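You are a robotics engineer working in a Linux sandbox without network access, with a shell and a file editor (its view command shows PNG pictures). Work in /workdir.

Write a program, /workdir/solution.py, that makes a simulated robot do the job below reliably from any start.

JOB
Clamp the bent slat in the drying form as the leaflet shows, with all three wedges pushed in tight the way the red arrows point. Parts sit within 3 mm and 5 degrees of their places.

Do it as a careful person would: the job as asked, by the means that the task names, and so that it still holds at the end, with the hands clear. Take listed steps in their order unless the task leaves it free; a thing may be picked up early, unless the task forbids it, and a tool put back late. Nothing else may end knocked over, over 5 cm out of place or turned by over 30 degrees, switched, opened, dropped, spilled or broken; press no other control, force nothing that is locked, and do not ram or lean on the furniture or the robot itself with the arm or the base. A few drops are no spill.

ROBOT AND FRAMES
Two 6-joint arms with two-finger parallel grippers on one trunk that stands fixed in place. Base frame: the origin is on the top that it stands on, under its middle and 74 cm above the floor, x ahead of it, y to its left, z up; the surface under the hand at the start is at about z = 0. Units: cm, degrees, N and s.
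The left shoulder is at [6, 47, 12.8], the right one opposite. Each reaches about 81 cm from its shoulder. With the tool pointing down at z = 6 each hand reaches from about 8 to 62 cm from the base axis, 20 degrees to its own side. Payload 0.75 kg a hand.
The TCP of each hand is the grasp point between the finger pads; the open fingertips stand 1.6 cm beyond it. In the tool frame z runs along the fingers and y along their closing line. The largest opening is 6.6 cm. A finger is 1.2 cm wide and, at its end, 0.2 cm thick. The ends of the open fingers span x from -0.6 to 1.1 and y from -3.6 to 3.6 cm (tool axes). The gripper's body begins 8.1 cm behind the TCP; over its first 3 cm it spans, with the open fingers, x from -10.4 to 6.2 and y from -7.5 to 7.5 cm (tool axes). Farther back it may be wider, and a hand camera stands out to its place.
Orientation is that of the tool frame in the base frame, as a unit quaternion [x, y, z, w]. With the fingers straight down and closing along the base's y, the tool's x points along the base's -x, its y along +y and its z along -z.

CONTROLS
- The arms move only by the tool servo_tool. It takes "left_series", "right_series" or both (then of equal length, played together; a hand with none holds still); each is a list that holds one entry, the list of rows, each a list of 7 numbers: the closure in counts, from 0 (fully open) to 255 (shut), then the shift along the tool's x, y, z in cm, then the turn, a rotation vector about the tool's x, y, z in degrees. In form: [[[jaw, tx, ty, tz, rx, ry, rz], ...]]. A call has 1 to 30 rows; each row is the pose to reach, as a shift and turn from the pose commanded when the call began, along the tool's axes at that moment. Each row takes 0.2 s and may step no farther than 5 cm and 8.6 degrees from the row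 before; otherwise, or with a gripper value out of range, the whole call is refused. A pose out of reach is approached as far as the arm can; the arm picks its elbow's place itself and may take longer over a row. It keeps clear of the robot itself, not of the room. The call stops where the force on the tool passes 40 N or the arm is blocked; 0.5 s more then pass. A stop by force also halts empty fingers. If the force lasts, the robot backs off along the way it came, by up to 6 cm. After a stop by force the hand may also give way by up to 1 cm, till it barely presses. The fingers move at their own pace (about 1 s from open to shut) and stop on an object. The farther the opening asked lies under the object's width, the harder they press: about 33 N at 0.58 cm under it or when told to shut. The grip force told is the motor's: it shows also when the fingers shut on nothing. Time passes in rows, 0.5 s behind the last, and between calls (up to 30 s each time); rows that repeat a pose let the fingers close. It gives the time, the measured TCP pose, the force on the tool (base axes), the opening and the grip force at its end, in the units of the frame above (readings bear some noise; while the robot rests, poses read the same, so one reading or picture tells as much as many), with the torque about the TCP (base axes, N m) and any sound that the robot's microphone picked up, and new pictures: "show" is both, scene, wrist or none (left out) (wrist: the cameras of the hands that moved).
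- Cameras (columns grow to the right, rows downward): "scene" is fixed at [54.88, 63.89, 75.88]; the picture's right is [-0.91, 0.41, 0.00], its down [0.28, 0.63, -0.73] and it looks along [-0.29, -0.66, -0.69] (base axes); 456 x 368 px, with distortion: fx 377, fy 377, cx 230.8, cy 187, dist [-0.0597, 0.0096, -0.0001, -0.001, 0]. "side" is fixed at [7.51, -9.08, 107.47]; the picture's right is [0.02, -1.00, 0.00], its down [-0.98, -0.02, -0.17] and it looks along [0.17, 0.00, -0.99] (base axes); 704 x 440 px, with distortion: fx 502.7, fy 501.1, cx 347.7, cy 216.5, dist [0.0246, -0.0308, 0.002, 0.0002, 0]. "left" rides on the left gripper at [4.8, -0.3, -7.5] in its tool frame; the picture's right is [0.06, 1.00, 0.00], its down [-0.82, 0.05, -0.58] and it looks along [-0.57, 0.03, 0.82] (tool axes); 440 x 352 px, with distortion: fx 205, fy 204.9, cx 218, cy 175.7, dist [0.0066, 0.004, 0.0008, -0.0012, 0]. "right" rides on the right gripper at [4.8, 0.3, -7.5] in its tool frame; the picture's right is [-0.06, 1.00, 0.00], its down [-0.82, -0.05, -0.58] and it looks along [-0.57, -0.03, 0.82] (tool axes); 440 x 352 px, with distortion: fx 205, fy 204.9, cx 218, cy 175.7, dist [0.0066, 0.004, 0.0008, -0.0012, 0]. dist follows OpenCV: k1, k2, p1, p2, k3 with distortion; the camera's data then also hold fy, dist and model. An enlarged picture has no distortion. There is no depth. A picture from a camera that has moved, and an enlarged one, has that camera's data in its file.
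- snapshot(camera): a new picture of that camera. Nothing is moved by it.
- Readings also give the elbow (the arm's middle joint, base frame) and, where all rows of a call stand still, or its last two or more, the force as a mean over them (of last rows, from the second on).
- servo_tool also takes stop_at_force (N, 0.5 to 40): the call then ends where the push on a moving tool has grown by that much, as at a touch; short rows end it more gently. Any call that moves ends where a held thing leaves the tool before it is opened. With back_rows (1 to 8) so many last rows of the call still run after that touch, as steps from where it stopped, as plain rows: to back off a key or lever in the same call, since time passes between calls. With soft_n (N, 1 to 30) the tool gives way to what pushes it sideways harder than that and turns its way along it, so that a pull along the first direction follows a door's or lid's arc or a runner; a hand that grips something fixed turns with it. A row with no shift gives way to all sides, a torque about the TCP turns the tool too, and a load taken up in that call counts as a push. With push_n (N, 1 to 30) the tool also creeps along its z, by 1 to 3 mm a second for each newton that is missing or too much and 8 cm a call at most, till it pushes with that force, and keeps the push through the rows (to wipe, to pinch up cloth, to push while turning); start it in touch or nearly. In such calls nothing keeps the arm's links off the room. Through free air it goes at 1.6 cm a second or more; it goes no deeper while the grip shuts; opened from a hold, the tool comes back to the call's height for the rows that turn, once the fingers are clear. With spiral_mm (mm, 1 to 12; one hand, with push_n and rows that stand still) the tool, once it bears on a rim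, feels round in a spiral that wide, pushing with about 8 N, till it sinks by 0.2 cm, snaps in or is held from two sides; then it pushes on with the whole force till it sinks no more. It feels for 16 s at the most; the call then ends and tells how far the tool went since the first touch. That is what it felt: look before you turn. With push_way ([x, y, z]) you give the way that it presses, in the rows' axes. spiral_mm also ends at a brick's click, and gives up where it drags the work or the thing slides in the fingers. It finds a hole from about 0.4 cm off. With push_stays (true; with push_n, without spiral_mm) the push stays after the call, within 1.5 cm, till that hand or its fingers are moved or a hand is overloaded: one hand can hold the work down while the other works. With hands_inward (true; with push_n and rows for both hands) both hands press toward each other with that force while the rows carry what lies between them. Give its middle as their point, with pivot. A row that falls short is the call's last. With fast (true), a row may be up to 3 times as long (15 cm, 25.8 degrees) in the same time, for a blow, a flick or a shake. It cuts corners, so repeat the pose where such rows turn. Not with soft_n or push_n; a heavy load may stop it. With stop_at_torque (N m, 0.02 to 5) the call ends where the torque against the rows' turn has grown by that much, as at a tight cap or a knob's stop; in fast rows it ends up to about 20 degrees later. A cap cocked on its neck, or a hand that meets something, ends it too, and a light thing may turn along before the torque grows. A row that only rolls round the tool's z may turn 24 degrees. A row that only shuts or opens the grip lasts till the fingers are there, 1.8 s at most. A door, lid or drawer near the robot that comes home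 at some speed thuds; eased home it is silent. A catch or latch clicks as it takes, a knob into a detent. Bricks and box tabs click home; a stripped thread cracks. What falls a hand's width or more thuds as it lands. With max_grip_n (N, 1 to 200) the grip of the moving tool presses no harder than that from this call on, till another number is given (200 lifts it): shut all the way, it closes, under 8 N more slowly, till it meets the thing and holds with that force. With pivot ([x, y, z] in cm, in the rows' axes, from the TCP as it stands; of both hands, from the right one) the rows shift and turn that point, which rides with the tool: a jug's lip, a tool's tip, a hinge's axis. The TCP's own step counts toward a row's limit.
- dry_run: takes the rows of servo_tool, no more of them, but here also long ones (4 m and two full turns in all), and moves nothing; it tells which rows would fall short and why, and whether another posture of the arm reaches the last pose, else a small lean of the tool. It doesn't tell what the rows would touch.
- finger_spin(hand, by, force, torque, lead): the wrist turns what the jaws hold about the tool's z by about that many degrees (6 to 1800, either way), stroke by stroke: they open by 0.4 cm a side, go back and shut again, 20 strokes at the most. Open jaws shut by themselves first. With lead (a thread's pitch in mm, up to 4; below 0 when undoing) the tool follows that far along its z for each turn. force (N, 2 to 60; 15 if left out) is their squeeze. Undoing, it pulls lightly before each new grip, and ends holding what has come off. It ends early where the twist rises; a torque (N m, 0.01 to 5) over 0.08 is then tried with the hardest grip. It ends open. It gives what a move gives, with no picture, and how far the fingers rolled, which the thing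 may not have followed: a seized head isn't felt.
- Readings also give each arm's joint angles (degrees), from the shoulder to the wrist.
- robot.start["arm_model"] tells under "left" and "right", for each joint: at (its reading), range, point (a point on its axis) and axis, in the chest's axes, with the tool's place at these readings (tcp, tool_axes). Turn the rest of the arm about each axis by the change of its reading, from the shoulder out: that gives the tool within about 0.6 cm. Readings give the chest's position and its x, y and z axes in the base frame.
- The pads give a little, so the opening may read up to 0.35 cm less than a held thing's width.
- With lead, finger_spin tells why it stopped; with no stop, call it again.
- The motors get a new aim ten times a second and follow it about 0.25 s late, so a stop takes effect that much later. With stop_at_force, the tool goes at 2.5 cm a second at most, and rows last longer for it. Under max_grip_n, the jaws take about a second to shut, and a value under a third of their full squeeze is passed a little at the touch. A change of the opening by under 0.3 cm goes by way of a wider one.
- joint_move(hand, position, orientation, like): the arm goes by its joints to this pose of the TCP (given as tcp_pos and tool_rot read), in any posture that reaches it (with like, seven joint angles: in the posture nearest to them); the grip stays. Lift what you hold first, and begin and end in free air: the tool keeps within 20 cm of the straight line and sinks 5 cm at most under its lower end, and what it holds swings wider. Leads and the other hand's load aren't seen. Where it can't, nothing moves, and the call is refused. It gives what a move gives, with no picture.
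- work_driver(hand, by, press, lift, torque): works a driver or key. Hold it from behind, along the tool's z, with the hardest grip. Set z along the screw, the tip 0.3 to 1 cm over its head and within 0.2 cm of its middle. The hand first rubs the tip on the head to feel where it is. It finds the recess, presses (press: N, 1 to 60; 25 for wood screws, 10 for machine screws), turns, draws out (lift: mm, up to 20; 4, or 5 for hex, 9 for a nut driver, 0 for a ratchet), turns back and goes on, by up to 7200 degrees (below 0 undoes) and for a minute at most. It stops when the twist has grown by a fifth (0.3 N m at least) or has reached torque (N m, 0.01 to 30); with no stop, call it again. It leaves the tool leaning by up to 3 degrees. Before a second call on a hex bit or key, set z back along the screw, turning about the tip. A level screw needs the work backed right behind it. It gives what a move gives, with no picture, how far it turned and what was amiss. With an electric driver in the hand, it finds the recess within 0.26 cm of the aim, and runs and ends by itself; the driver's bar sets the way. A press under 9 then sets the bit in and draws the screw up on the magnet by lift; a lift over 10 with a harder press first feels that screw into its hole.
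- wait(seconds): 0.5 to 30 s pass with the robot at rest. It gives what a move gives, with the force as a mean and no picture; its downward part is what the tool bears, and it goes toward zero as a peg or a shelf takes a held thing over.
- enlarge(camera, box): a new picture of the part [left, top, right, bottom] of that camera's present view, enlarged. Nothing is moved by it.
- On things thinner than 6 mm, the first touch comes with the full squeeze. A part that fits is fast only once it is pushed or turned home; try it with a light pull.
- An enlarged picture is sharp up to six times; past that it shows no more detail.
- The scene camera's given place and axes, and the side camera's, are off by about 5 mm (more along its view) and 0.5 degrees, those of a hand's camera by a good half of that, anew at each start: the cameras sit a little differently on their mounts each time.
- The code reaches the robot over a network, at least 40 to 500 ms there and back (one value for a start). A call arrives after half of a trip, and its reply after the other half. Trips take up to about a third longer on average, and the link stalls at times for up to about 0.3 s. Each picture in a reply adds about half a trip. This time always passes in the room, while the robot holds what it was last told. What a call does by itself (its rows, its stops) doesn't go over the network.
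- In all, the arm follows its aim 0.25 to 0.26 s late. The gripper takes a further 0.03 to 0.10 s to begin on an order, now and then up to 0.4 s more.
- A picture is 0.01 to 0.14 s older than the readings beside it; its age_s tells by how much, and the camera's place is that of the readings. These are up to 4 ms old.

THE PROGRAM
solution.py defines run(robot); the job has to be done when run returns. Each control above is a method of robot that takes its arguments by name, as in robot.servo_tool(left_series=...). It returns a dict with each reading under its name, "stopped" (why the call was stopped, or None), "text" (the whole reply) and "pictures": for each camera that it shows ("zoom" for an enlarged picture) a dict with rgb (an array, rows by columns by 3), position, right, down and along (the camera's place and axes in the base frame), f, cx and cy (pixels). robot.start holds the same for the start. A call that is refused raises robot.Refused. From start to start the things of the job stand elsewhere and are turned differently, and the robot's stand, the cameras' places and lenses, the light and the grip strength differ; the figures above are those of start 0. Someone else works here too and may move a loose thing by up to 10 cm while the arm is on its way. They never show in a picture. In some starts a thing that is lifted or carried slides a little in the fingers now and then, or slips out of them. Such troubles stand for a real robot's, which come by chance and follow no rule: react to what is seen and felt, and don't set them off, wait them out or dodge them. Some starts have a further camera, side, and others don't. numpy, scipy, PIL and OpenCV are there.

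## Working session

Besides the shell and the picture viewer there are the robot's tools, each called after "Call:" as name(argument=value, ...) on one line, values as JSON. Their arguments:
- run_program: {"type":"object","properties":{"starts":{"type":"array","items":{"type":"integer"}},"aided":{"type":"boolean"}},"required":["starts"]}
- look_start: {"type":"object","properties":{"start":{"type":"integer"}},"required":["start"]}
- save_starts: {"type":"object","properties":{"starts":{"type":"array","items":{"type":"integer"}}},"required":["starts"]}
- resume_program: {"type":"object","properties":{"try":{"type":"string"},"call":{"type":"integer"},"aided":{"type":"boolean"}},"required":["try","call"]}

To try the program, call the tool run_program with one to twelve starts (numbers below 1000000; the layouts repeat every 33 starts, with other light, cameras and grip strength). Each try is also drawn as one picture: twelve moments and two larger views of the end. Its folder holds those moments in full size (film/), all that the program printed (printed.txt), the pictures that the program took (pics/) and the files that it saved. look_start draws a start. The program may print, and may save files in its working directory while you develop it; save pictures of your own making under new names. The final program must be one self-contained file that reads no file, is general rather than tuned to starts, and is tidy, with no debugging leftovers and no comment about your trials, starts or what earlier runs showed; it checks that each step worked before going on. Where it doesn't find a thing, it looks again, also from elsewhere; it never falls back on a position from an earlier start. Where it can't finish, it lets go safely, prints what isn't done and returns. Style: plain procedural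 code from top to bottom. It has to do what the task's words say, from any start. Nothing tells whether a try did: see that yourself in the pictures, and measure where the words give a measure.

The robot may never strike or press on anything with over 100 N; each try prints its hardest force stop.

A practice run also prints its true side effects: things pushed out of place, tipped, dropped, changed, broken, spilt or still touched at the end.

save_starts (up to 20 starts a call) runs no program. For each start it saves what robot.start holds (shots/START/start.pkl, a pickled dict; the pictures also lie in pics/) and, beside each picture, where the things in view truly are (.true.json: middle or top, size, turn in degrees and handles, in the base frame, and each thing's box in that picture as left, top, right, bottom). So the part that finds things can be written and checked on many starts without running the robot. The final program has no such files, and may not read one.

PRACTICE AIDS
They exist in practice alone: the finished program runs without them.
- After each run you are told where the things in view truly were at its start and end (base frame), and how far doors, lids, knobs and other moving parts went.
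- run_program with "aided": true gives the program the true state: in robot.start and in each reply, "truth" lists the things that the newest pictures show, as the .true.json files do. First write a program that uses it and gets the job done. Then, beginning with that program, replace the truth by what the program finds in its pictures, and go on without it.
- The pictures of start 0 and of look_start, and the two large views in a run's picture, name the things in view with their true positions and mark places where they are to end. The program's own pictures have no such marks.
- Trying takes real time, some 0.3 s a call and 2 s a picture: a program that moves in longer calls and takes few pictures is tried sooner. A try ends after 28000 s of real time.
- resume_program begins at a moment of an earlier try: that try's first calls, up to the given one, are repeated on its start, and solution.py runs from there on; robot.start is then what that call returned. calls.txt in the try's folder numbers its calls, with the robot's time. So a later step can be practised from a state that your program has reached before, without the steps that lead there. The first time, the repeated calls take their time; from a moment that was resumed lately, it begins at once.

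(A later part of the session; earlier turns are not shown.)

```bash
cd /workdir && cat src/90_run.py; cat dev/hook.py dev/t_job.py dev/s.sh dev/o.sh dev/build.sh
```

```text
# ---------------------------------------------------------------- the job
# Places are given in the form's frame. A station is one hole with its arrow, dog and wedge.
# A wedge has taken up the play when its middle is abreast of its dog; driven on, it only levers the dog out.

STEPS = [("slat", None), ("block", None)] + [(kind, station) for kind in ("dog", "wedge") for station in range(3)]
SET_DOWN_GAP = {"slat": 2.0, "block": 3.1}
WEDGE_ANGLE = np.degrees(np.arctan(0.1))
TIGHT = -0.03


def place_of(kind, station):
    if kind == "slat":
        return shift(ARC_CENTRE - np.mean(SLAT_RADII), 0, BOARD_TOP + SLAT_HEIGHT / 2)
    if kind == "block":
        return shift(ARC_CENTRE - np.mean(BLOCK_RADII), 0, BOARD_TOP + BLOCK_HEIGHT / 2)
    if kind == "dog":
        return shift(*HOLES[station], BOARD_TOP - PIN_LENGTH + DOG_LENGTH / 2)
    return wedge_place(station, 0, 0)


def wedge_place(station, short, gap):
    """A wedge with one face along the block, that far short of tight and that far off the block."""
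    face = station_frame(STATIONS[station], BLOCK_RADII[1] + gap, BOARD_TOP + WEDGE_HEIGHT / 2)
    return face @ shift(0.22 - short, 0.875, 0) @ pose(rot_z(-WEDGE_ANGLE))


def arrow_direction(station):
    return (form_pose() @ station_frame(STATIONS[station], 0))[:3, 0]


def misplacement(thing, station):
    """A part's shift and turn from its place, in that place's axes."""
    local = inv(form_pose() @ place_of(thing["kind"], station)) @ thing["pose"]
    error = min((untwist(local @ twin) for twin in SYMMETRIES[thing["kind"]]), key=lambda error: norm(error[3:]))
    return error * [1, 1, 1, 1, 1, thing["kind"] != "dog"]


def near_place(thing, station):
    """Whether a part is in its place or only wants a push to get there."""
    x, y, z, *tilt, yaw = misplacement(thing, station)
    if thing["kind"] == "dog":
        return np.hypot(x, y) < 0.4 and abs(z) < 0.35 and norm(tilt) < 4.5
    if thing["kind"] == "wedge":
        return -4 < x < 1.2 and abs(y) < 0.7 and abs(z) < 0.5 and norm(tilt) < 7 and abs(yaw) < 12
    return -SET_DOWN_GAP[thing["kind"]] - 1.2 < x < 0.5 and abs(y) < min(0.6 - 0.4 * x, 0.95) and abs(z) < 0.5 \
        and norm(tilt) < 4 and abs(yaw) < 7


def occupant(kind, station):
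    return next((thing for thing in WORLD["things"] if thing["kind"] == kind and near_place(thing, station)), None)


def look_on_form(things, unlike=(), facing=None):
    """Measures parts against the form, the first of which has to be seen; gives the view."""
    kind = things[0]["kind"]
    view = look_at(np.vstack([corners_of(thing) for thing in things]), 25 if kind in BANDS else 20, unlike, things, facing)
    align_on_form(view)
    views = with_close_up(view, *things)
    for thing in things:
        thing["loose"] = {"dog": 1.5, "wedge": 0.6}.get(thing["kind"], 0.4)
        thing["seen"] = lies_as_known(views, thing, 0.7, 0.3 if kind == "dog" else 0.06)
    return view


def inspect(thing, station):
    """Looks at a part on the form, if need be from a second side, and gives its misplacement."""
    view = look_on_form([thing])
    if not thing["seen"] or not near_place(thing, station):
        look_on_form([thing], [view["tool"]])
    if not thing["seen"] or not near_place(thing, station):
        thing["lost"] = True
        raise Trouble(f"the {thing['kind']} isn't seen at its place")
    return misplacement(thing, station)


def loose_parts(kind):
    """The parts of a kind that are still to be placed; where some lie on the form, only those."""
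    loose = [thing for thing in WORLD["things"] if thing["kind"] == kind and not any(near_place(thing, k) for k in range(3))]
    return [thing for thing in loose if support_height(thing["pose"][:3, 3]) > 1] or loose


def fetch(kind, goal):
    """Picks up the handiest loose part of a kind with a grip that suits the goal; gives hand and goal for that grip."""
    for _ in range(7):
        if not loose_parts(kind):
            take_stock(survey("right") + survey("left"))
        if not loose_parts(kind):
            raise Trouble(f"no {kind} is found")
        plans = [(plan_carry(thing, goal, False), thing) for thing in loose_parts(kind)]
        if min(plan["cost"] for plan, _ in plans) > 14:
            plans = [(plan_carry(thing, goal), thing) for thing in loose_parts(kind)]
        plan, thing = min(plans, key=lambda entry: entry[0]["cost"])
        if plan["cost"] == np.inf:
            raise Trouble(f"there is no way to grip the {kind} and bring it to its place")
        if pick_up(thing, plan):
            if plan["final"]:
                return plan["hand"], plan["to"]
            put_down(plan["hand"], plan["to"])
    raise Trouble(f"the {kind} can't be picked up")


def bring_band(kind):
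    """Stands the slat or the block on the board, a little before its place."""
    return put_down(*fetch(kind, form_pose() @ shift(-SET_DOWN_GAP[kind], 0, 0) @ place_of(kind, None)))


def bring_dog(station):
    """Leads a dog's pin into its hole, feeling round where it meets the rim, and lets it drop home."""
    hand, goal = fetch("dog", form_pose() @ place_of("dog", station))
    drift = carry_over(hand, goal, PIN_LENGTH + 3.5)
    move(hand, above(tool_for(hand, drift @ goal), PIN_LENGTH + 2.0))
    seen = align_on_form(measure_in_hand(hand)) @ goal
    for x, y in ((0, 0), (0.3, 0), (0, 0.3), (-0.3, 0), (0, -0.3)):
        aim = shift(x, y, 0) @ seen
        for height in (1.4, 0.9, 0.5):
            lower(hand, above(aim, PIN_LENGTH + height), np.inf, step=0.4)
        if feel_down(hand, above(tool_for(hand, aim), 0.7), 0, 0.45) < 0.6:
            return let_go(hand, goal)
    raise Trouble("the dog's pin doesn't go into its hole")


def bring_wedge(station):
    """Lowers a wedge beside its dog and slides its thin end in between dog and block."""
    place = form_pose() @ wedge_place(station, 1.7, 0.19)
    hand, goal = fetch("wedge", place)
    entry, thin_end = form_pose() @ wedge_place(station, 4.1, 0.42) @ inv(place) @ goal, (3.2, 0, 0)
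    drift = carry_over(hand, entry, 4.5)
    lower(hand, above(drift @ entry, 3.5), 0.1, thin_end)
    touch_down(hand, above(drift @ entry, 0.35), 0)
    lower(hand, above(drift @ entry, 0.35), 0.12, thin_end)
    lower(hand, above(drift @ goal, 0.25), np.inf, step=0.6)
    touch_down(hand, drift @ goal, 0.1)
    return let_go(hand, goal)


def seat_band(thing):
    """Pushes the slat or the block home against what is behind it; tells whether it had to."""
    point = [-np.ptp(SLAT_RADII if thing["kind"] == "slat" else BLOCK_RADII) / 2, 0,
             1.3 - (SLAT_HEIGHT if thing["kind"] == "slat" else BLOCK_HEIGHT) / 2]
    covered, doubted = occupant(*(("block", None) if thing["kind"] == "slat" else ("wedge", 1))), False
    for rounds in range(5):
        error = inspect(thing, None)
        if covered or error[0] > -0.2:
            return rounds > 0
        spot, direction = apply(thing["pose"], point), form_pose()[:3, 0]
        stance = plan_push(thing, spot, direction, -error[0], nearest_hands(spot))
        doubted = not doubted and not still_there(thing, stance)
        if not doubted:
            push(thing, stance, direction, 0, 0.3 - error[0])
            thing["pose"] = form_pose() @ place_of(thing["kind"], None)
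    raise Trouble(f"the {thing['kind']} doesn't go home")


def wedge_excess(wedge, station):
    """How far a wedge stands past tight, measured against its dog from two sides."""
    dog, poses, offsets = occupant("dog", station), [], []
    while dog and len(poses) < 4 and (len(offsets) < 2 or len(offsets) < 3 and np.ptp(offsets) > 0.06):
        poses.append(look_on_form([wedge, dog], poses, bearing(arrow_direction(station)) - 90)["tool"])
        if wedge["seen"] and dog["seen"]:
            foot = apply(dog["pose"], [0, 0, PIN_LENGTH - DOG_LENGTH / 2])
            offsets.append((wedge["pose"][:3, 3] - foot) @ arrow_direction(station))
    if not offsets or not near_place(wedge, station):
        inspect(wedge, station)
        raise Trouble("the wedge can't be measured against its dog")
    return np.median(offsets) - TIGHT


def seat_wedge(wedge, station):
    """Pushes a wedge along its arrow till it is tight, or eases it back from too far; tells whether it had to.

    The first push stops short. Later ones keep its stance and add what the pictures show to be missing.
    """
    way = 0
    for pushes in range(7):
        excess = wedge_excess(wedge, station)
        if -0.05 < excess < 0.045 or not pushes and -0.09 < excess < 0.065:
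            return pushes > 0
        direction, length = -np.sign(excess) * arrow_direction(station), abs(excess)
        if way != np.sign(excess):
            spot = apply(wedge["pose"], [np.sign(excess) * 3.2, 0, -0.2])
            stance = plan_push(wedge, spot, direction, length, nearest_hands(spot))
            way, went, length = np.sign(excess), 0, length - 0.3
        went = push(wedge, stance, direction, went, went + length)
    raise Trouble("the wedge doesn't come to be tight")


def see_to(kind, station):
    """Does one step of the leaflet or finds it done; tells whether anything had to be moved."""
    thing = occupant(kind, station)
    fresh = thing is None
    if fresh:
        thing = bring_band(kind) if kind in BANDS else bring_dog(station) if kind == "dog" else bring_wedge(station)
    if kind == "dog":
        inspect(thing, station)
        return fresh
    return (seat_band(thing) if kind in BANDS else seat_wedge(thing, station)) or fresh


def recover():
    """Frees the hands after a trouble and finds the parts whose whereabouts are in doubt."""
    for hand in SHOULDER:
        if hand in WORLD["held"]:
            empty_hand(hand)["lost"] = True
        withdraw(hand)
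    for thing in list(WORLD["things"]):
        if thing.get("lost") and any(thing is other for other in WORLD["things"]):
            find_again(thing)


def begin(robot):
    WORLD.clear()
    WORLD.update(robot=robot, reply=robot.start, things=[], held={}, shunned=[], form_found=False, wall=np.inf,
                 calibration=np.r_[30.0, -5.0, np.zeros(26)], covariance=np.diag(CALIBRATION_SPREAD ** 2),
                 table_colours={hand: [] for hand in SHOULDER},
                 arms={hand: {"command": read_pose(hand, robot.start), "bias": np.zeros(6), "jaw": FULL_OPENING, "in_step": False}
                       for hand in SHOULDER})
    WORLD["first_views"] = {hand: make_view(hand, robot.start["pictures"][hand], robot.start) for hand in SHOULDER}


def get_bearings():
    """Calibrates both arms on the form, and finds the leaflet and the parts."""
    views, WORLD["things"] = [], []
    for hand in ("right", "left"):
        take_over(hand)
        views += calibrate(hand)[:1]
        views += survey(hand)
        if hand == "right":
            WORLD["things"].append(find_leaflet(views))
            WORLD["wall"] = apply(WORLD["things"][0]["pose"], [LEAFLET_DEPTH + 2, 0, 0])[0]
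        for view in views:
            if view["hand"] == hand:
                calibrate_on_form(view)
    take_stock(views)


def clear_away():
    """Lets go of what is still held and parks both arms."""
    for hand in sorted(SHOULDER, key=lambda hand: hand not in WORLD["held"]):
        try:
            if hand in WORLD["held"]:
                empty_hand(hand)
            withdraw(hand)
            park(hand)
        except (Trouble, WORLD["robot"].Refused) as trouble:
            print(f"the {hand} arm isn't parked:", trouble)


def run(robot):
    """Goes through the leaflet's steps till one whole pass finds every part in its place."""
    begin(robot)
    oriented, left_to_do, troubles = False, list(STEPS), []
    for _ in range(14):
        try:
            recover()
            if not oriented:
                get_bearings()
                oriented = True
            left_to_do, moved = list(STEPS), False
            for step in STEPS:
                moved |= see_to(*step)
                left_to_do.remove(step)
            if not moved:
                break
        except (Trouble, robot.Refused) as trouble:
            print("trouble:", trouble)
            troubles.append((str(trouble), len(left_to_do)))
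            if troubles.count(troubles[-1]) > 3:
                break
    clear_away()
    if left_to_do:
        print("not done:", ", ".join(kind if station is None else f"{kind} {station + 1}" for kind, station in left_to_do))
    else:
        print("the slat is clamped")


# ======== development hooks
import pickle, sys, time, traceback, functools
np.set_printoptions(precision=2, suppress=True, linewidth=200)
OUT = open('out.txt', 'w')
def say(*a): print('%6.1f' % WORLD.get('reply', {}).get('time_s', 0), *a, file=OUT, flush=True)
def print(*a, _p=print, **k):
    if 'file' not in k: say('PRINT', *a)
    _p(*a, **k)
def dump(name, **kw):
    W = {k: v for k, v in WORLD.items() if k not in ('robot', 'reply', 'views', 'first_views')}
    W['reply'] = {k: v for k, v in WORLD['reply'].items() if k != 'pictures'}
    pickle.dump(dict(W=W, **kw), open(name + '.pkl', 'wb'))
VIEWS, FITS = [], []
def brief(m): return '%s yaw %.1f tilt %.1f' % (m[:3, 3], bearing(m[:3, 0]), np.degrees(np.arccos(np.clip(abs(m[2, 2]), -1, 1))))
def wrapped(name, after=None, before=None):
    f = globals()[name]
    def g(*a, **k):
        c = before(*a, **k) if before else None
        t = time.process_time(); r = f(*a, **k); WORLD['cpu'] = time.process_time() - t
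        if after: after(r, c, *a, **k)
        return r
    globals()[name] = g
def _mv(v, c, hand, picture, reply):
    v['id'] = len(VIEWS); VIEWS.append((hand, picture, {k: x for k, x in reply.items() if k != 'pictures'}))
wrapped('make_view', _mv)
def _fit(r, c, views, kind, edges, place, *a, **k):
    WORLD['fit'] = 'v%s share %.2f n %d' % ([v['id'] for v in views], r[2], r[3])
    if kind and len(views) < 3: FITS.append((kind, [(v['id'], place(r[0], v)) for v in views], r[2], r[3]))
wrapped('fit_edges', _fit)
wrapped('send', lambda r, c, hand, goals, **o: (r['stopped'] or o) and say('    send', hand, {k: v for k, v in o.items() if k != 'push_way'}, 'moved', tool_pose(hand)[:3, 3] - c, 'F', r[hand + '_contact_force'], (r['stopped'] or '')[:160], [l for l in r['text'].split('\n') if 'spiral' in l or 'sound' in l][:2]), lambda hand, *a, **k: tool_pose(hand)[:3, 3])
wrapped('settle', lambda r, c, hand, goal, *a, **k: r > 0.15 and say('    settle', hand, 'left %.2f' % r, tool_pose(hand)[:3, 3] - goal[:3, 3], 'in %.1f s' % (WORLD['reply']['time_s'] - c)), lambda *a, **k: WORLD['reply']['time_s'])
wrapped('search', lambda r, c, views, kind, *a, **k: say('  search', kind, [v['id'] for v in views][:4], ['%s t%.2f' % (brief(t['pose']), t['trust']) for t in r], 'cpu %.1f' % WORLD['cpu']))
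wrapped('plan_carry', lambda r, c, thing, *a: say('  plan', thing['kind'], thing['pose'][:3, 3], 'cost %.1f' % r['cost'], r.get('hand'), r.get('grip'), r.get('final'), 'cpu %.1f' % WORLD['cpu']))
wrapped('pick_up', lambda r, c, thing, plan: say(' pick', thing['kind'], r, 'opening', opening(plan['hand'])), lambda thing, plan: say(' PICK', thing['kind'], plan['hand'], brief(plan['from'] @ GRIPS[thing['kind']][plan['grip']]['pose']), '->', brief(plan['to'] @ GRIPS[thing['kind']][plan['grip']]['pose'])))
wrapped('lies_as_known', lambda r, c, views, thing, *a: say('   lies', thing['kind'], r, WORLD['fit'], 'change', untwist(inv(c) @ thing['pose'])), lambda views, thing, *a: thing['pose'])
wrapped('measure_in_hand', lambda r, c, hand, *a: say('   in hand', WORLD['fit'], 'change', untwist(shift(-FINGERTIP) @ WORLD['held'][hand]['in_hand'] @ inv(c) @ shift(FINGERTIP)), 'opening', opening(hand)), lambda hand, *a: WORLD['held'][hand]['in_hand'])
wrapped('align_on_form', lambda r, c, view: say('   form', WORLD['fit'], untwist(inv(form_pose()) @ r @ form_pose())))
wrapped('inspect', lambda r, c, thing, station, *a: say(' ERROR', thing['kind'], station, r))
wrapped('plan_push', lambda r, c, thing, spot, d, length, *a, **k: say(' push', thing['kind'], r[0], brief(r[1]), 'length %.2f' % length))
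wrapped('let_go', None, lambda hand, placed: say(' let go', hand, untwist(inv(placed) @ tool_pose(hand) @ WORLD['held'][hand]['in_hand']), 'F', WORLD['reply'][hand + '_contact_force']))
wrapped('feel_down', lambda r, c, hand, goal, beyond, *a: say('    feel', hand, 'beyond', beyond, 'left', (tool_pose(hand) - goal)[:3, 3], 'F', WORLD['reply'][hand + '_contact_force']))
wrapped('still_there', lambda r, c, *a: say(' still there', r))
def _offs(r, c, things, *a):
    if len(things) == 2:
        st = int(np.argmin([norm(apply(inv(form_pose()), things[1]['pose'][:3, 3])[:2] - h) for h in HOLES]))
        say('  offset', st, '%.3f' % ((things[0]['pose'][:3, 3] - apply(things[1]['pose'], [0, 0, PIN_LENGTH - DOG_LENGTH / 2])) @ arrow_direction(st)), r['hand'], 'w', misplacement(things[0], st), 'd', misplacement(things[1], st)[:5], 'view %.0f' % wrap(bearing(camera_pose(r)[:3, 1]) - bearing(arrow_direction(st))))
wrapped('look_on_form', _offs)
wrapped('wedge_excess', lambda r, c, w, st: say(' EXCESS', st, '%.3f' % r))
wrapped('push', lambda r, c, thing, stance, d, start, end: say(' PUSHED', thing['kind'], 'from %.2f to %.2f went %.3f' % (start, end, r)))
wrapped('see_to', None, lambda *a: say('STEP', *a))
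LOG = []
wrapped('send', lambda r, c, hand, goals, **o: LOG.append(dict(hand=hand, cmd=inverse(hand, WORLD['arms'][hand]['command']), read=inverse(hand, read_pose(hand, r)), before=c, t=r['time_s'], ok=WORLD['arms'][hand]['in_step'] and not o, held=hand in WORLD['held'], path=np.array([inverse(hand, g) for g in goals]))), lambda hand, *a, **k: (inverse(hand, WORLD['arms'][hand]['command']), inverse(hand, read_pose(hand, WORLD['reply']))))
CREEP = []
wrapped('send', lambda r, c, hand, goals, **o: len(goals) == 2 and goals[0] is goals[1] and CREEP.append('%.2f>%.2f' % (norm(goals[0][:3, 3] - c[0]), (apply(tool_pose(hand), FINGERTIP) - c[1]) @ unit(goals[0][:3, 3] - c[0]))), lambda hand, *a, **k: (WORLD['arms'][hand]['command'][:3, 3].copy(), apply(tool_pose(hand), FINGERTIP)))
wrapped('push', lambda *a: (say('  creep', *CREEP), CREEP.clear()))
def guarded(robot, fn):
    try: fn(robot)
    except Exception as e: say('EXC', [(f.name, f.lineno) for f in traceback.extract_tb(e.__traceback__) if f.name != 'g'][2:]); print(repr(e)[:200])
    finally:
        say('form', WORLD['calibration'][:4], 'cpu %.0f' % time.process_time()); dump('end', views=VIEWS, fits=FITS, log=LOG, truth=robot.start.get('truth')); OUT.flush()
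job = run
def run(robot): guarded(robot, job)
#!/bin/bash
# s.sh prefix : summary of a batch
for d in /workdir/runs/$1*; do echo "== $(basename $d) $(tail -1 $d/out.txt | awk '{print $1, $NF}')"; grep "PRINT\|EXC \|left the tool\| False\|still there False" $d/out.txt | grep -v " plan \| pick " | cut -c1-${W:-130}; done
#!/bin/bash
# o.sh run [from-time] : shows a run's log
d=$(ls -d /workdir/runs/$1* | tail -1); awk -v t=${2:-0} -v u=${3:-99999} '$1>=t && $1<=u' $d/out.txt | cut -c1-${W:-200}
#!/bin/bash
cd /workdir; cat src/*.py > solution.py
if [ -n "$1" ]; then cat dev/hook.py dev/$1 >> solution.py; fi
cat src/*.py > dev/sol.py; python3 -m py_compile solution.py
```

```bash
cd /workdir && cat src/40_finding.py
```

```text
# ---------------------------------------------------------------- finding the parts
# Each material's looks against the table: share, then mean and spread of brightness, saturation and redness.

COLOURS = {
    "table": [(0.88, 0.01, 0, 0, 0.12, 0.04, 0.02), (0.07, -0.25, -0.25, -0.01, 0.7, 0.13, 0.03),
              (0.05, -0.5, 0.05, 0, 0.4, 0.07, 0.03)],
    "form": [(0.6, 0.28, -0.09, -0.06, 0.19, 0.04, 0.02), (0.25, 0.51, -0.1, -0.11, 0.24, 0.09, 0.03),
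             (0.15, -0.52, 0.19, -0.06, 0.5, 0.19, 0.13)],
    "wedge": [(0.37, -0.3, 0.57, 0.23, 0.35, 0.13, 0.045), (0.35, 0.23, 0.33, 0.21, 0.15, 0.09, 0.035),
              (0.13, 0.3, 0.05, 0.1, 0.3, 0.14, 0.04), (0.15, -1.35, 0.82, 0.22, 0.45, 0.17, 0.06)],
    "dog": [(0.5, -0.58, 0.49, 0.05, 0.25, 0.1, 0.035), (0.25, -0.25, 0.2, 0.08, 0.25, 0.13, 0.035),
            (0.25, -1.17, 0.55, 0.04, 0.38, 0.14, 0.05)],
    "slat": [(0.38, -0.85, 0.93, -0.28, 0.26, 0.1, 0.05), (0.38, 0.24, 0.3, -0.22, 0.15, 0.17, 0.06),
             (0.24, -0.47, 0.67, -0.2, 0.28, 0.12, 0.07)],
    "block": [(0.52, 0.49, -0.23, -0.07, 0.14, 0.1, 0.05), (0.18, -0.64, 0.36, -0.14, 0.2, 0.09, 0.03),
              (0.17, -0.28, 0.15, -0.11, 0.18, 0.08, 0.025), (0.13, 0.15, -0.07, -0.07, 0.17, 0.07, 0.03)],
    "stand": [(0.6, 0.55, 0.06, -0.15, 0.16, 0.09, 0.04), (0.34, -0.07, 0.2, -0.15, 0.25, 0.09, 0.05),
              (0.06, -0.84, 0.61, -0.25, 0.25, 0.15, 0.1)],
}
BANDS = ("slat", "block")
NEEDED = {"stand": 1, "slat": 1, "block": 1, "wedge": 3, "dog": 3}

# The ways in which a part can rest: its axes, how usual that is, and by how many degrees its tilt is open.
RESTS = {
    "stand": [(np.eye(3), 1, 0.3)],
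    "slat": [(np.eye(3), 1, 0.3), (rot_y(90), 0.8, 2), (rot_y(-90), 0.8, 5)],
    "block": [(np.eye(3), 1, 0.3), (rot_y(90), 0.8, 2), (rot_y(-90), 0.8, 5)],
    "wedge": [(np.eye(3), 1, 0.3), (rot_y(-5.7) @ rot_x(90), 0.85, 1), (rot_y(-90), 0.8, 1)],
    "dog": [(np.eye(3), 1, 0.3), (rot_y(90), 1, 1.5), (rot_y(180), 0.85, 0.3), (rot_y(35), 0.88, 8),
            (rot_y(62), 0.88, 8), (rot_y(118), 0.8, 8)],
}
ANCHORS = {
    "stand": [[x, 0, 0] for x in (-6, -3, 0, 3, 6)],
    "slat": np.c_[arc(30.6, 30.6, 24, 12), np.zeros(13)],
    "block": np.c_[arc(32.2, 32.2, 24, 12), np.zeros(13)],
    "wedge": [[x, 0, 0] for x in (-2, -0.7, 0.7, 2)],
    "dog": [[0, 0, z] for z in (-2.4, -0.8, 0.8, 2.4)],
}


def pixel_rays(view, step):
    """The camera's place, and rays of unit depth through the middles of squares of pixels."""
    rows, columns = (np.arange(size // step) * step + (step - 1) / 2 for size in view["mask"].shape)
    flat = (np.dstack(np.meshgrid(columns, rows)) - view["centre"]) / view["focal"]
    camera = camera_pose(view)
    return camera[:3, 3], np.dstack([flat, np.ones(flat.shape[:2])]) @ camera[:3, :3].T


def depth_map(view, things, step):
    """Depth of the given things for each square of pixels; zero where the fingers hide the scene."""
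    eye, rays = pixel_rays(view, step)
    depth = np.min([first_hit(thing, eye, rays.reshape(-1, 3)) for thing in things], axis=0).reshape(rays.shape[:2])
    return np.where(view["mask"][step // 2::step, step // 2::step][:len(depth), :depth.shape[1]] > 0, 0, np.minimum(depth, 500))


def fixtures():
    return [thing for thing in obstacles() if thing["kind"] in ("form", "leaflet")]


def against_table(view):
    """Features less those of the table nearby, which takes out the light's colour and its fall-off."""
    eye, rays = pixel_rays(view, 8)
    spots = eye - rays * eye[2] / np.minimum(rays[..., 2:], -1e-3)
    table = (depth_map(view, fixtures(), 8) == 500) & (abs(spots[..., :2] - [28, 0]) < [32, 58]).all(2)
    coarse = view["features"][4::8, 4::8][:len(rays), :rays.shape[1]]
    samples = WORLD["table_colours"][view["hand"]]
    if table.mean() > 0.15 or not samples:
        samples.append(np.median(coarse[table], axis=0))
    usual = np.median(samples, axis=0)
    weight = np.float32(table * np.exp(-norm((coarse - usual) / [1.0, 0.09, 0.09], axis=2) ** 2))[..., None]
    sums = cv2.GaussianBlur(np.dstack([coarse * weight, weight]), (0, 0), view["focal"][0] / 50)
    local = np.float32((sums[..., :3] + 0.003 * usual) / (sums[..., 3:] + 0.003))
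    return view["features"] - cv2.resize(local, view["mask"].shape[::-1])


def likeness(view):
    """For each kind of part, how much each pixel looks like it (from -1 to 1), and the fixtures' depth."""
    if "likeness" not in view:
        light, red, yellow = np.moveaxis(against_table(view), 2, 0)
        colour = (light, red + yellow, red - yellow)
        density = {name: sum(share / np.prod(numbers[3:]) * np.exp(-0.5 * sum(
            ((channel - mean) / spread) ** 2 for channel, mean, spread in zip(colour, numbers[:3], numbers[3:])))
            for share, *numbers in swatches).astype(np.float32) for name, swatches in COLOURS.items()}
        form, view["depth"] = (cv2.resize(np.float32(depth_map(view, things, 3)), light.shape[::-1], interpolation=cv2.INTER_NEAREST)
                               for things in (fixtures()[:1], fixtures()))
        behind = np.where(form < 500, density["form"], density["table"]) + np.where(view["depth"] < form, 60, 0.5)
        parts = sum(density[kind] for kind in NEEDED)
        rivals = {kind: behind + 0.15 * (parts - density[kind]) for kind in NEEDED}
        view["likeness"] = {kind: np.float32((density[kind] - rivals[kind]) / (density[kind] + rivals[kind] + 2))
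                            for kind in NEEDED}
    return view["likeness"]


def evidence(views, kind, known, around, radius):
    """Per view: the camera, and a picture of likeness and free depth from which the known parts are taken out."""
    layers = []
    for view in views:
        to_camera = inv(camera_pose(view))
        spot = apply(to_camera, around)
        slant = (np.array(view["mask"].shape[::-1]) / 2 + 10) / view["focal"]
        if (abs(spot[:2]) - slant * spot[2] < radius * np.hypot(1, slant)).all():
            layer = np.dstack([likeness(view)[kind], view["depth"]])
            for thing in known:
                blank_out(layer, view, to_camera, thing)
            layers.append((view, to_camera, layer))
    return layers


def blank_out(layer, view, to_camera, thing):
    for outline, bottom, top in SHAPES[thing["kind"]]["solids"]:
        pieces = [outline[[k, k + 1, -k - 2, -k - 1]] for k in range(len(outline) // 2 - 1)]
        for piece in pieces if thing["kind"] in BANDS else [outline]:
            points = apply(to_camera @ thing["pose"], [[*corner, z] for corner in piece for z in (bottom, top)])
            if points[:, 2].min() > 1:
                hull = cv2.convexHull(np.int32(np.round(project(view, points))))
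                cv2.fillConvexPoly(layer, hull, (-0.3, 500))
                cv2.polylines(layer, [hull], True, (-0.3, 500), 3)


def rate_poses(layers, kind, poses, thinning=1):
    """For each pose, the likeness summed over the part's outline in all views, and the area seen."""
    skin = SHAPES[kind]["skin"][::thinning].astype(np.float32)
    merit, area = np.zeros(len(poses)), np.zeros(len(poses))
    for view, to_camera, layer in layers:
        placed = np.float32(to_camera @ poses)
        axes = placed[:, :3, :3].transpose(0, 2, 1)
        points = skin[:, :3] @ axes + placed[:, None, :3, 3]
        facing = np.maximum(-np.einsum("nmk,nmk->nm", skin[:, 3:6] @ axes, points), 0) / norm(points, axis=2)
        found = sample(layer, project(view, points))
        weight = facing * skin[:, 6] * thinning * (found[..., 1] > points[..., 2] - 0.5) * (points[..., 2] > 2)
        merit, area = merit + (weight * found[..., 0]).sum(1), area + weight.sum(1)
    return merit, area


def support_height(points):
    x, y, _ = np.moveaxis(apply(inv(form_pose()), points), -1, 0)
    former = (np.hypot(x - ARC_CENTRE, y) < 29.7) & (abs(y) < 13.3) & (x < 8)
    return WORLD["calibration"][2] + np.where(former, 6.0, np.where((abs(x) < 8.6) & (abs(y) < 17.6), BOARD_TOP, 0))


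def set_down(kind, poses):
    """The poses, lowered or raised till the part rests on the table or the form."""
    edges = SHAPES[kind]["edges"]
    points = edges[::len(edges) // 120 + 1, :3] @ poses[:, :3, :3].transpose(0, 2, 1) + poses[:, None, :3, 3]
    poses = poses.copy()
    poses[:, 2, 3] += (support_height(points) - points[..., 2]).max(1)
    return poses


def likely_spots(layers, around, radius, count):
    """Places over which the views agree best that there is something of the right colour."""
    xs, ys = (np.arange(max(middle - radius, low), min(middle + radius, high), 0.6)
              for middle, low, high in zip(around, (-8, -72), (70, 60)))
    grid = np.dstack([*np.meshgrid(xs, ys), np.zeros((len(ys), len(xs)))])
    grid[..., 2] = support_height(grid)
    merit = []
    for height in (1.2, 2.6, 4.4):
        total, seen = 0, 0.7
        for view, to_camera, layer in layers:
            points = apply(to_camera, grid + [0, 0, height])
            found = sample(layer, project(view, points))
            visible = (found[..., 1] > points[..., 2]) & (points[..., 2] > 2)
            total, seen = total + visible * found[..., 0], seen + visible
        merit.append(total / seen)
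    merit = np.tensordot([1, 0.5, 0.3], np.maximum(np.minimum.accumulate(merit) + 0.3, 0), 1)
    merit = cv2.GaussianBlur(merit, (0, 0), 1.2) - 1.3 * cv2.GaussianBlur(merit, (0, 0), 6)
    spots = []
    while len(spots) < count and merit.max() > 0.05:
        spots.append(grid.reshape(-1, 3)[merit.argmax()])
        merit[norm(grid - spots[-1], axis=2) < 3.5] = 0
    return spots


def along_arc(angle):
    """Slides a slat or block along its own curve."""
    return shift(31.4, 0, 0) @ pose(rot_z(angle)) @ shift(-31.4, 0, 0)


def best_rest(layers, kind, spot):
    """The resting pose near a spot that explains the views best."""
    random, results = np.random.default_rng(0), []
    for axes, usual, loose in RESTS[kind]:
        turns = [rot_z(yaw) @ axes for yaw in range(0, 360, 12 if kind in BANDS else 20)]
        poses = set_down(kind, np.array([pose(turn, spot - turn @ anchor) for turn in turns for anchor in ANCHORS[kind]]))
        merit, _ = rate_poses(layers, kind, poses, 3)
        if results and merit.max() < 0.25 * max(result[0] for result in results):
            continue
        poses = poses[np.argsort(-merit)[:8]]
        for size in (0.9, 0.6, 0.35, 0.2):
            steps = random.normal(size=(56, 5)) * size * ([0.5, 0.5, 3, 0, 6 * (usual == 1)] if kind in BANDS else
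                                                          [1, 1, 15, 2 * loose * (loose > 3), 0])
            tried = [shift(x, y, 0) @ pose(rot_z(yaw) @ parent[:3, :3] @ rot_y(tilt), parent[:3, 3]) @ along_arc(slide)
                     for (x, y, yaw, tilt, slide), parent in zip(steps, itertools.cycle(poses))]
            poses = set_down(kind, np.r_[poses, tried])
            merit, area = rate_poses(layers, kind, poses)
            order = np.argsort(-merit)[:5]
            poses = poses[order]
        results.append((merit[order[0]] * usual, area[order[0]], poses[0], loose))
    merit, area, found, loose = max(results, key=lambda result: result[0])
    return {"kind": kind, "pose": found, "loose": loose, "merit": merit, "area": area}


def measure(views, thing, spread, reach):
    """A thing's pose fitted to its edges, and the share of them found; spread is by the base's axes."""
    start = thing["pose"]

    def moved(numbers):
        return pose(rot_vec(numbers[3:]) @ start[:3, :3], start[:3, 3] + numbers[:3])

    cameras = {id(view): inv(camera_pose(view)) for view in views}
    others = [other for other in obstacles([thing]) if other["kind"] != thing["kind"] or
              norm(other["pose"][:3, 3] - start[:3, 3]) > 2]
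    numbers, _, share, found = fit_edges(views, thing["kind"], SHAPES[thing["kind"]]["edges"],
                                         lambda trial, view: cameras[id(view)] @ moved(trial), np.zeros(6),
                                         np.diag(np.square(spread)), reach, others)
    return moved(numbers), share * min(1, found / 20)


def views_showing(views, spot, count):
    """The views that show a spot from nearest, those that have it out of the picture or behind a finger last."""
    def rank(view):
        seen = apply(inv(camera_pose(view)), [spot])
        return norm(seen) + 15 * (sample(255 - view["mask"], project(view, seen))[0] < 255)

    return sorted(views, key=rank)[:count]


def examine(views, kind, spot, known):
    """The part of a kind that best fits the views at a spot, either way round, with a trust from 0 to 1."""
    size = np.ptp(SHAPES[kind]["edges"][:, :3], axis=0).max()
    layers = evidence(views, kind, known, spot, size)
    thing = best_rest(layers, kind, spot)
    clarity = thing["merit"] / (thing["area"] + 0.4 * size ** 1.5)
    if clarity < 0.1:
        return {**thing, "trust": 0}
    nearest = views_showing([view for view, _, _ in layers], spot, 5)
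    starts = [thing["pose"]]
    if kind == "wedge" or kind == "dog" and abs(thing["pose"][2, 2]) < 0.2:
        starts.append(pose(rot_z(180) @ thing["pose"][:3, :3], thing["pose"][:3, 3]))
    if kind in BANDS and thing["pose"][2, 2] > 0.9:
        starts += [thing["pose"] @ along_arc(angle) for angle in (-1.6, 1.6)]
    if kind == "dog" and abs(thing["pose"][2, 2]) > 0.99:
        starts.append(thing["pose"] @ pose(rot_y(180)))
    fits = [measure(nearest, {"kind": kind, "pose": start}, [0.4, 0.4, 0.1, thing["loose"], thing["loose"], 5], 0.5)
            for start in starts]
    merits, _ = rate_poses(layers, kind, np.array([fit[0] for fit in fits]))
    found, share = fits[np.argmax([fit[1] + merit / thing["merit"] + 0.04 * fit[0][2, 2] for fit, merit in zip(fits, merits)])]
    return {"kind": kind, "pose": found, "loose": thing["loose"], "trust": clarity ** 0.5 * share}


def edge_strength(views, grid):
    """For twelve directions, how clearly the views show an edge that runs that way at each point of a level grid."""
    total, seen = 0, 0.5
    for view in views:
        pixels = project(view, apply(inv(camera_pose(view)), grid))
        clear = sample(cv2.erode(255 - view["mask"], np.ones((7, 7), np.uint8), borderValue=0), pixels) == 255
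        down, along = np.gradient(sample(view["features"], pixels) * np.float32([1, 2, 2]), axis=(0, 1))
        steps = np.array([norm(down * np.cos(angle) - along * np.sin(angle), axis=2) for angle in np.radians(range(0, 180, 15))])
        total, seen = total + clear * np.clip((steps - 2 * np.roll(steps, 6, 0)) / 0.04, 0, 1), seen + clear
    return np.float32([cv2.GaussianBlur(layer, (0, 0), 0.8) for layer in total / seen])


def block_on_board(views, known):
    """The block standing on the board, whose colour it shares: found by the outline of its top alone."""
    views = views_showing(views, form_pose()[:3, 3], 5)
    cell, xs, ys = 0.2, np.arange(-130, 130), np.arange(-175, 175)
    grid = apply(form_pose(), np.dstack([*np.meshgrid(xs * cell, ys * cell), np.full((len(ys), len(xs)), BOARD_TOP + BLOCK_HEIGHT)]))
    taken = np.min([distance_to(thing, grid.reshape(-1, 3) - [0, 0, 1.5], 0.1) for thing in fixtures() + known], axis=0) < -0.25
    strength = edge_strength(views, grid) - taken.reshape(grid.shape[:2])
    outline = prism_edges(band_outline(BLOCK_RADII, 1), None, 0, 0.8)
    guesses = []
    for yaw in range(0, 360, 2):
        corners = np.int32(np.round(outline[:, :3] @ rot_z(yaw).T / cell))[:, :2] + 80
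        ways = np.int32(np.round((bearing(outline[:, 3:5].T) + yaw) / 15)) % 12
        merit = sum(strength[way, y:y + len(ys) - 160, x:x + len(xs) - 160] for way, (x, y) in zip(ways, corners))
        row, column = np.unravel_index(merit.argmax(), merit.shape)
        guesses.append((merit.max(), pose(rot_z(yaw + WORLD["calibration"][3]), grid[row + 80, column + 80] - [0, 0, BLOCK_HEIGHT / 2])))
    fits = [measure(views, {"kind": "block", "pose": placed}, [0.4, 0.4, 0.1, 0.4, 0.4, 2], 0.5)
            for _, placed in sorted(guesses, key=lambda guess: -guess[0])[:8]]
    found, share = max(fits, key=lambda fit: fit[1])
    return {"kind": "block", "pose": found, "loose": 0.4, "trust": 2.5 * (share - 0.6)}


def search(views, kind, count, around=(30, -5, 0), radius=75, known=()):
    """Up to count parts of a kind that the views show within a radius, the surest first."""
    known, found = [thing for thing in known if thing["kind"] in NEEDED], []
    if kind == "block" and distance_to(fixtures()[0], np.array([around]), radius)[0] < radius:
        found = [thing for thing in [block_on_board(views, known)] if thing["trust"] > 0.3]
    layers = evidence(views, kind, known, around, radius)
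    for spot in likely_spots(layers, around, radius, 2 * count + 4) if layers else ():
        if all(distance_to(thing, spot[None] + [0, 0, 1.2])[0] > 1.5 for thing in found if thing["trust"] > 0.4):
            thing = examine(views, kind, spot, known + [other for other in found if other["trust"] > 0.4])
            twins = [other for other in found if norm(other["pose"][:3, 3] - thing["pose"][:3, 3]) < 2.2]
            if thing["trust"] > max([0.15] + [twin["trust"] for twin in twins]):
                found = [other for other in found if not any(other is twin for twin in twins)] + [thing]
        if sum(thing["trust"] > 0.55 for thing in found) >= count:
            break
    return sorted(found, key=lambda thing: -thing["trust"])[:count]


def find_leaflet(views):
    """The leaflet's easel behind the form: where the sheet's pale rim stands out most."""
    skin = SHAPES["leaflet"]["skin"]
    inner, outer = skin[skin[:, 6] > 0, :3], skin[skin[:, 6] < 0, :3]
    pale = [np.dstack([cv2.GaussianBlur(view["features"] @ np.float32([1, -1, -1]), (0, 0), 1.5),
                       np.float32(view["mask"] == 0)]) for view in views]
    best = np.array([17, 0, 0])
    for spans, steps in (((12, 20, 15), (1.0, 1.3, 3)), ((1, 2, 3), (0.25, 0.4, 0.75))):
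        tried = best + np.array(list(itertools.product(*(np.arange(-span, span + 0.01, step) for span, step in zip(spans, steps)))))
        poses = np.array([form_pose() @ pose(rot_z(yaw) @ rot_x(90), (x, y, 0)) for x, y, yaw in tried])
        merit = np.zeros(len(poses))
        for view, image in zip(views, pale):
            placed = np.float32(inv(camera_pose(view)) @ poses)
            a, b = (sample(image, project(view, np.float32(rim) @ placed[:, :3, :3].transpose(0, 2, 1) + placed[:, None, :3, 3]))
                    for rim in (inner, outer))
            merit += (np.clip(a[..., 0] - b[..., 0], -0.3, 0.6) * (a[..., 1] * b[..., 1] > 0.99)).sum(1)
        best = tried[merit.argmax()]
    return {"kind": "leaflet", "pose": poses[merit.argmax()]}
```

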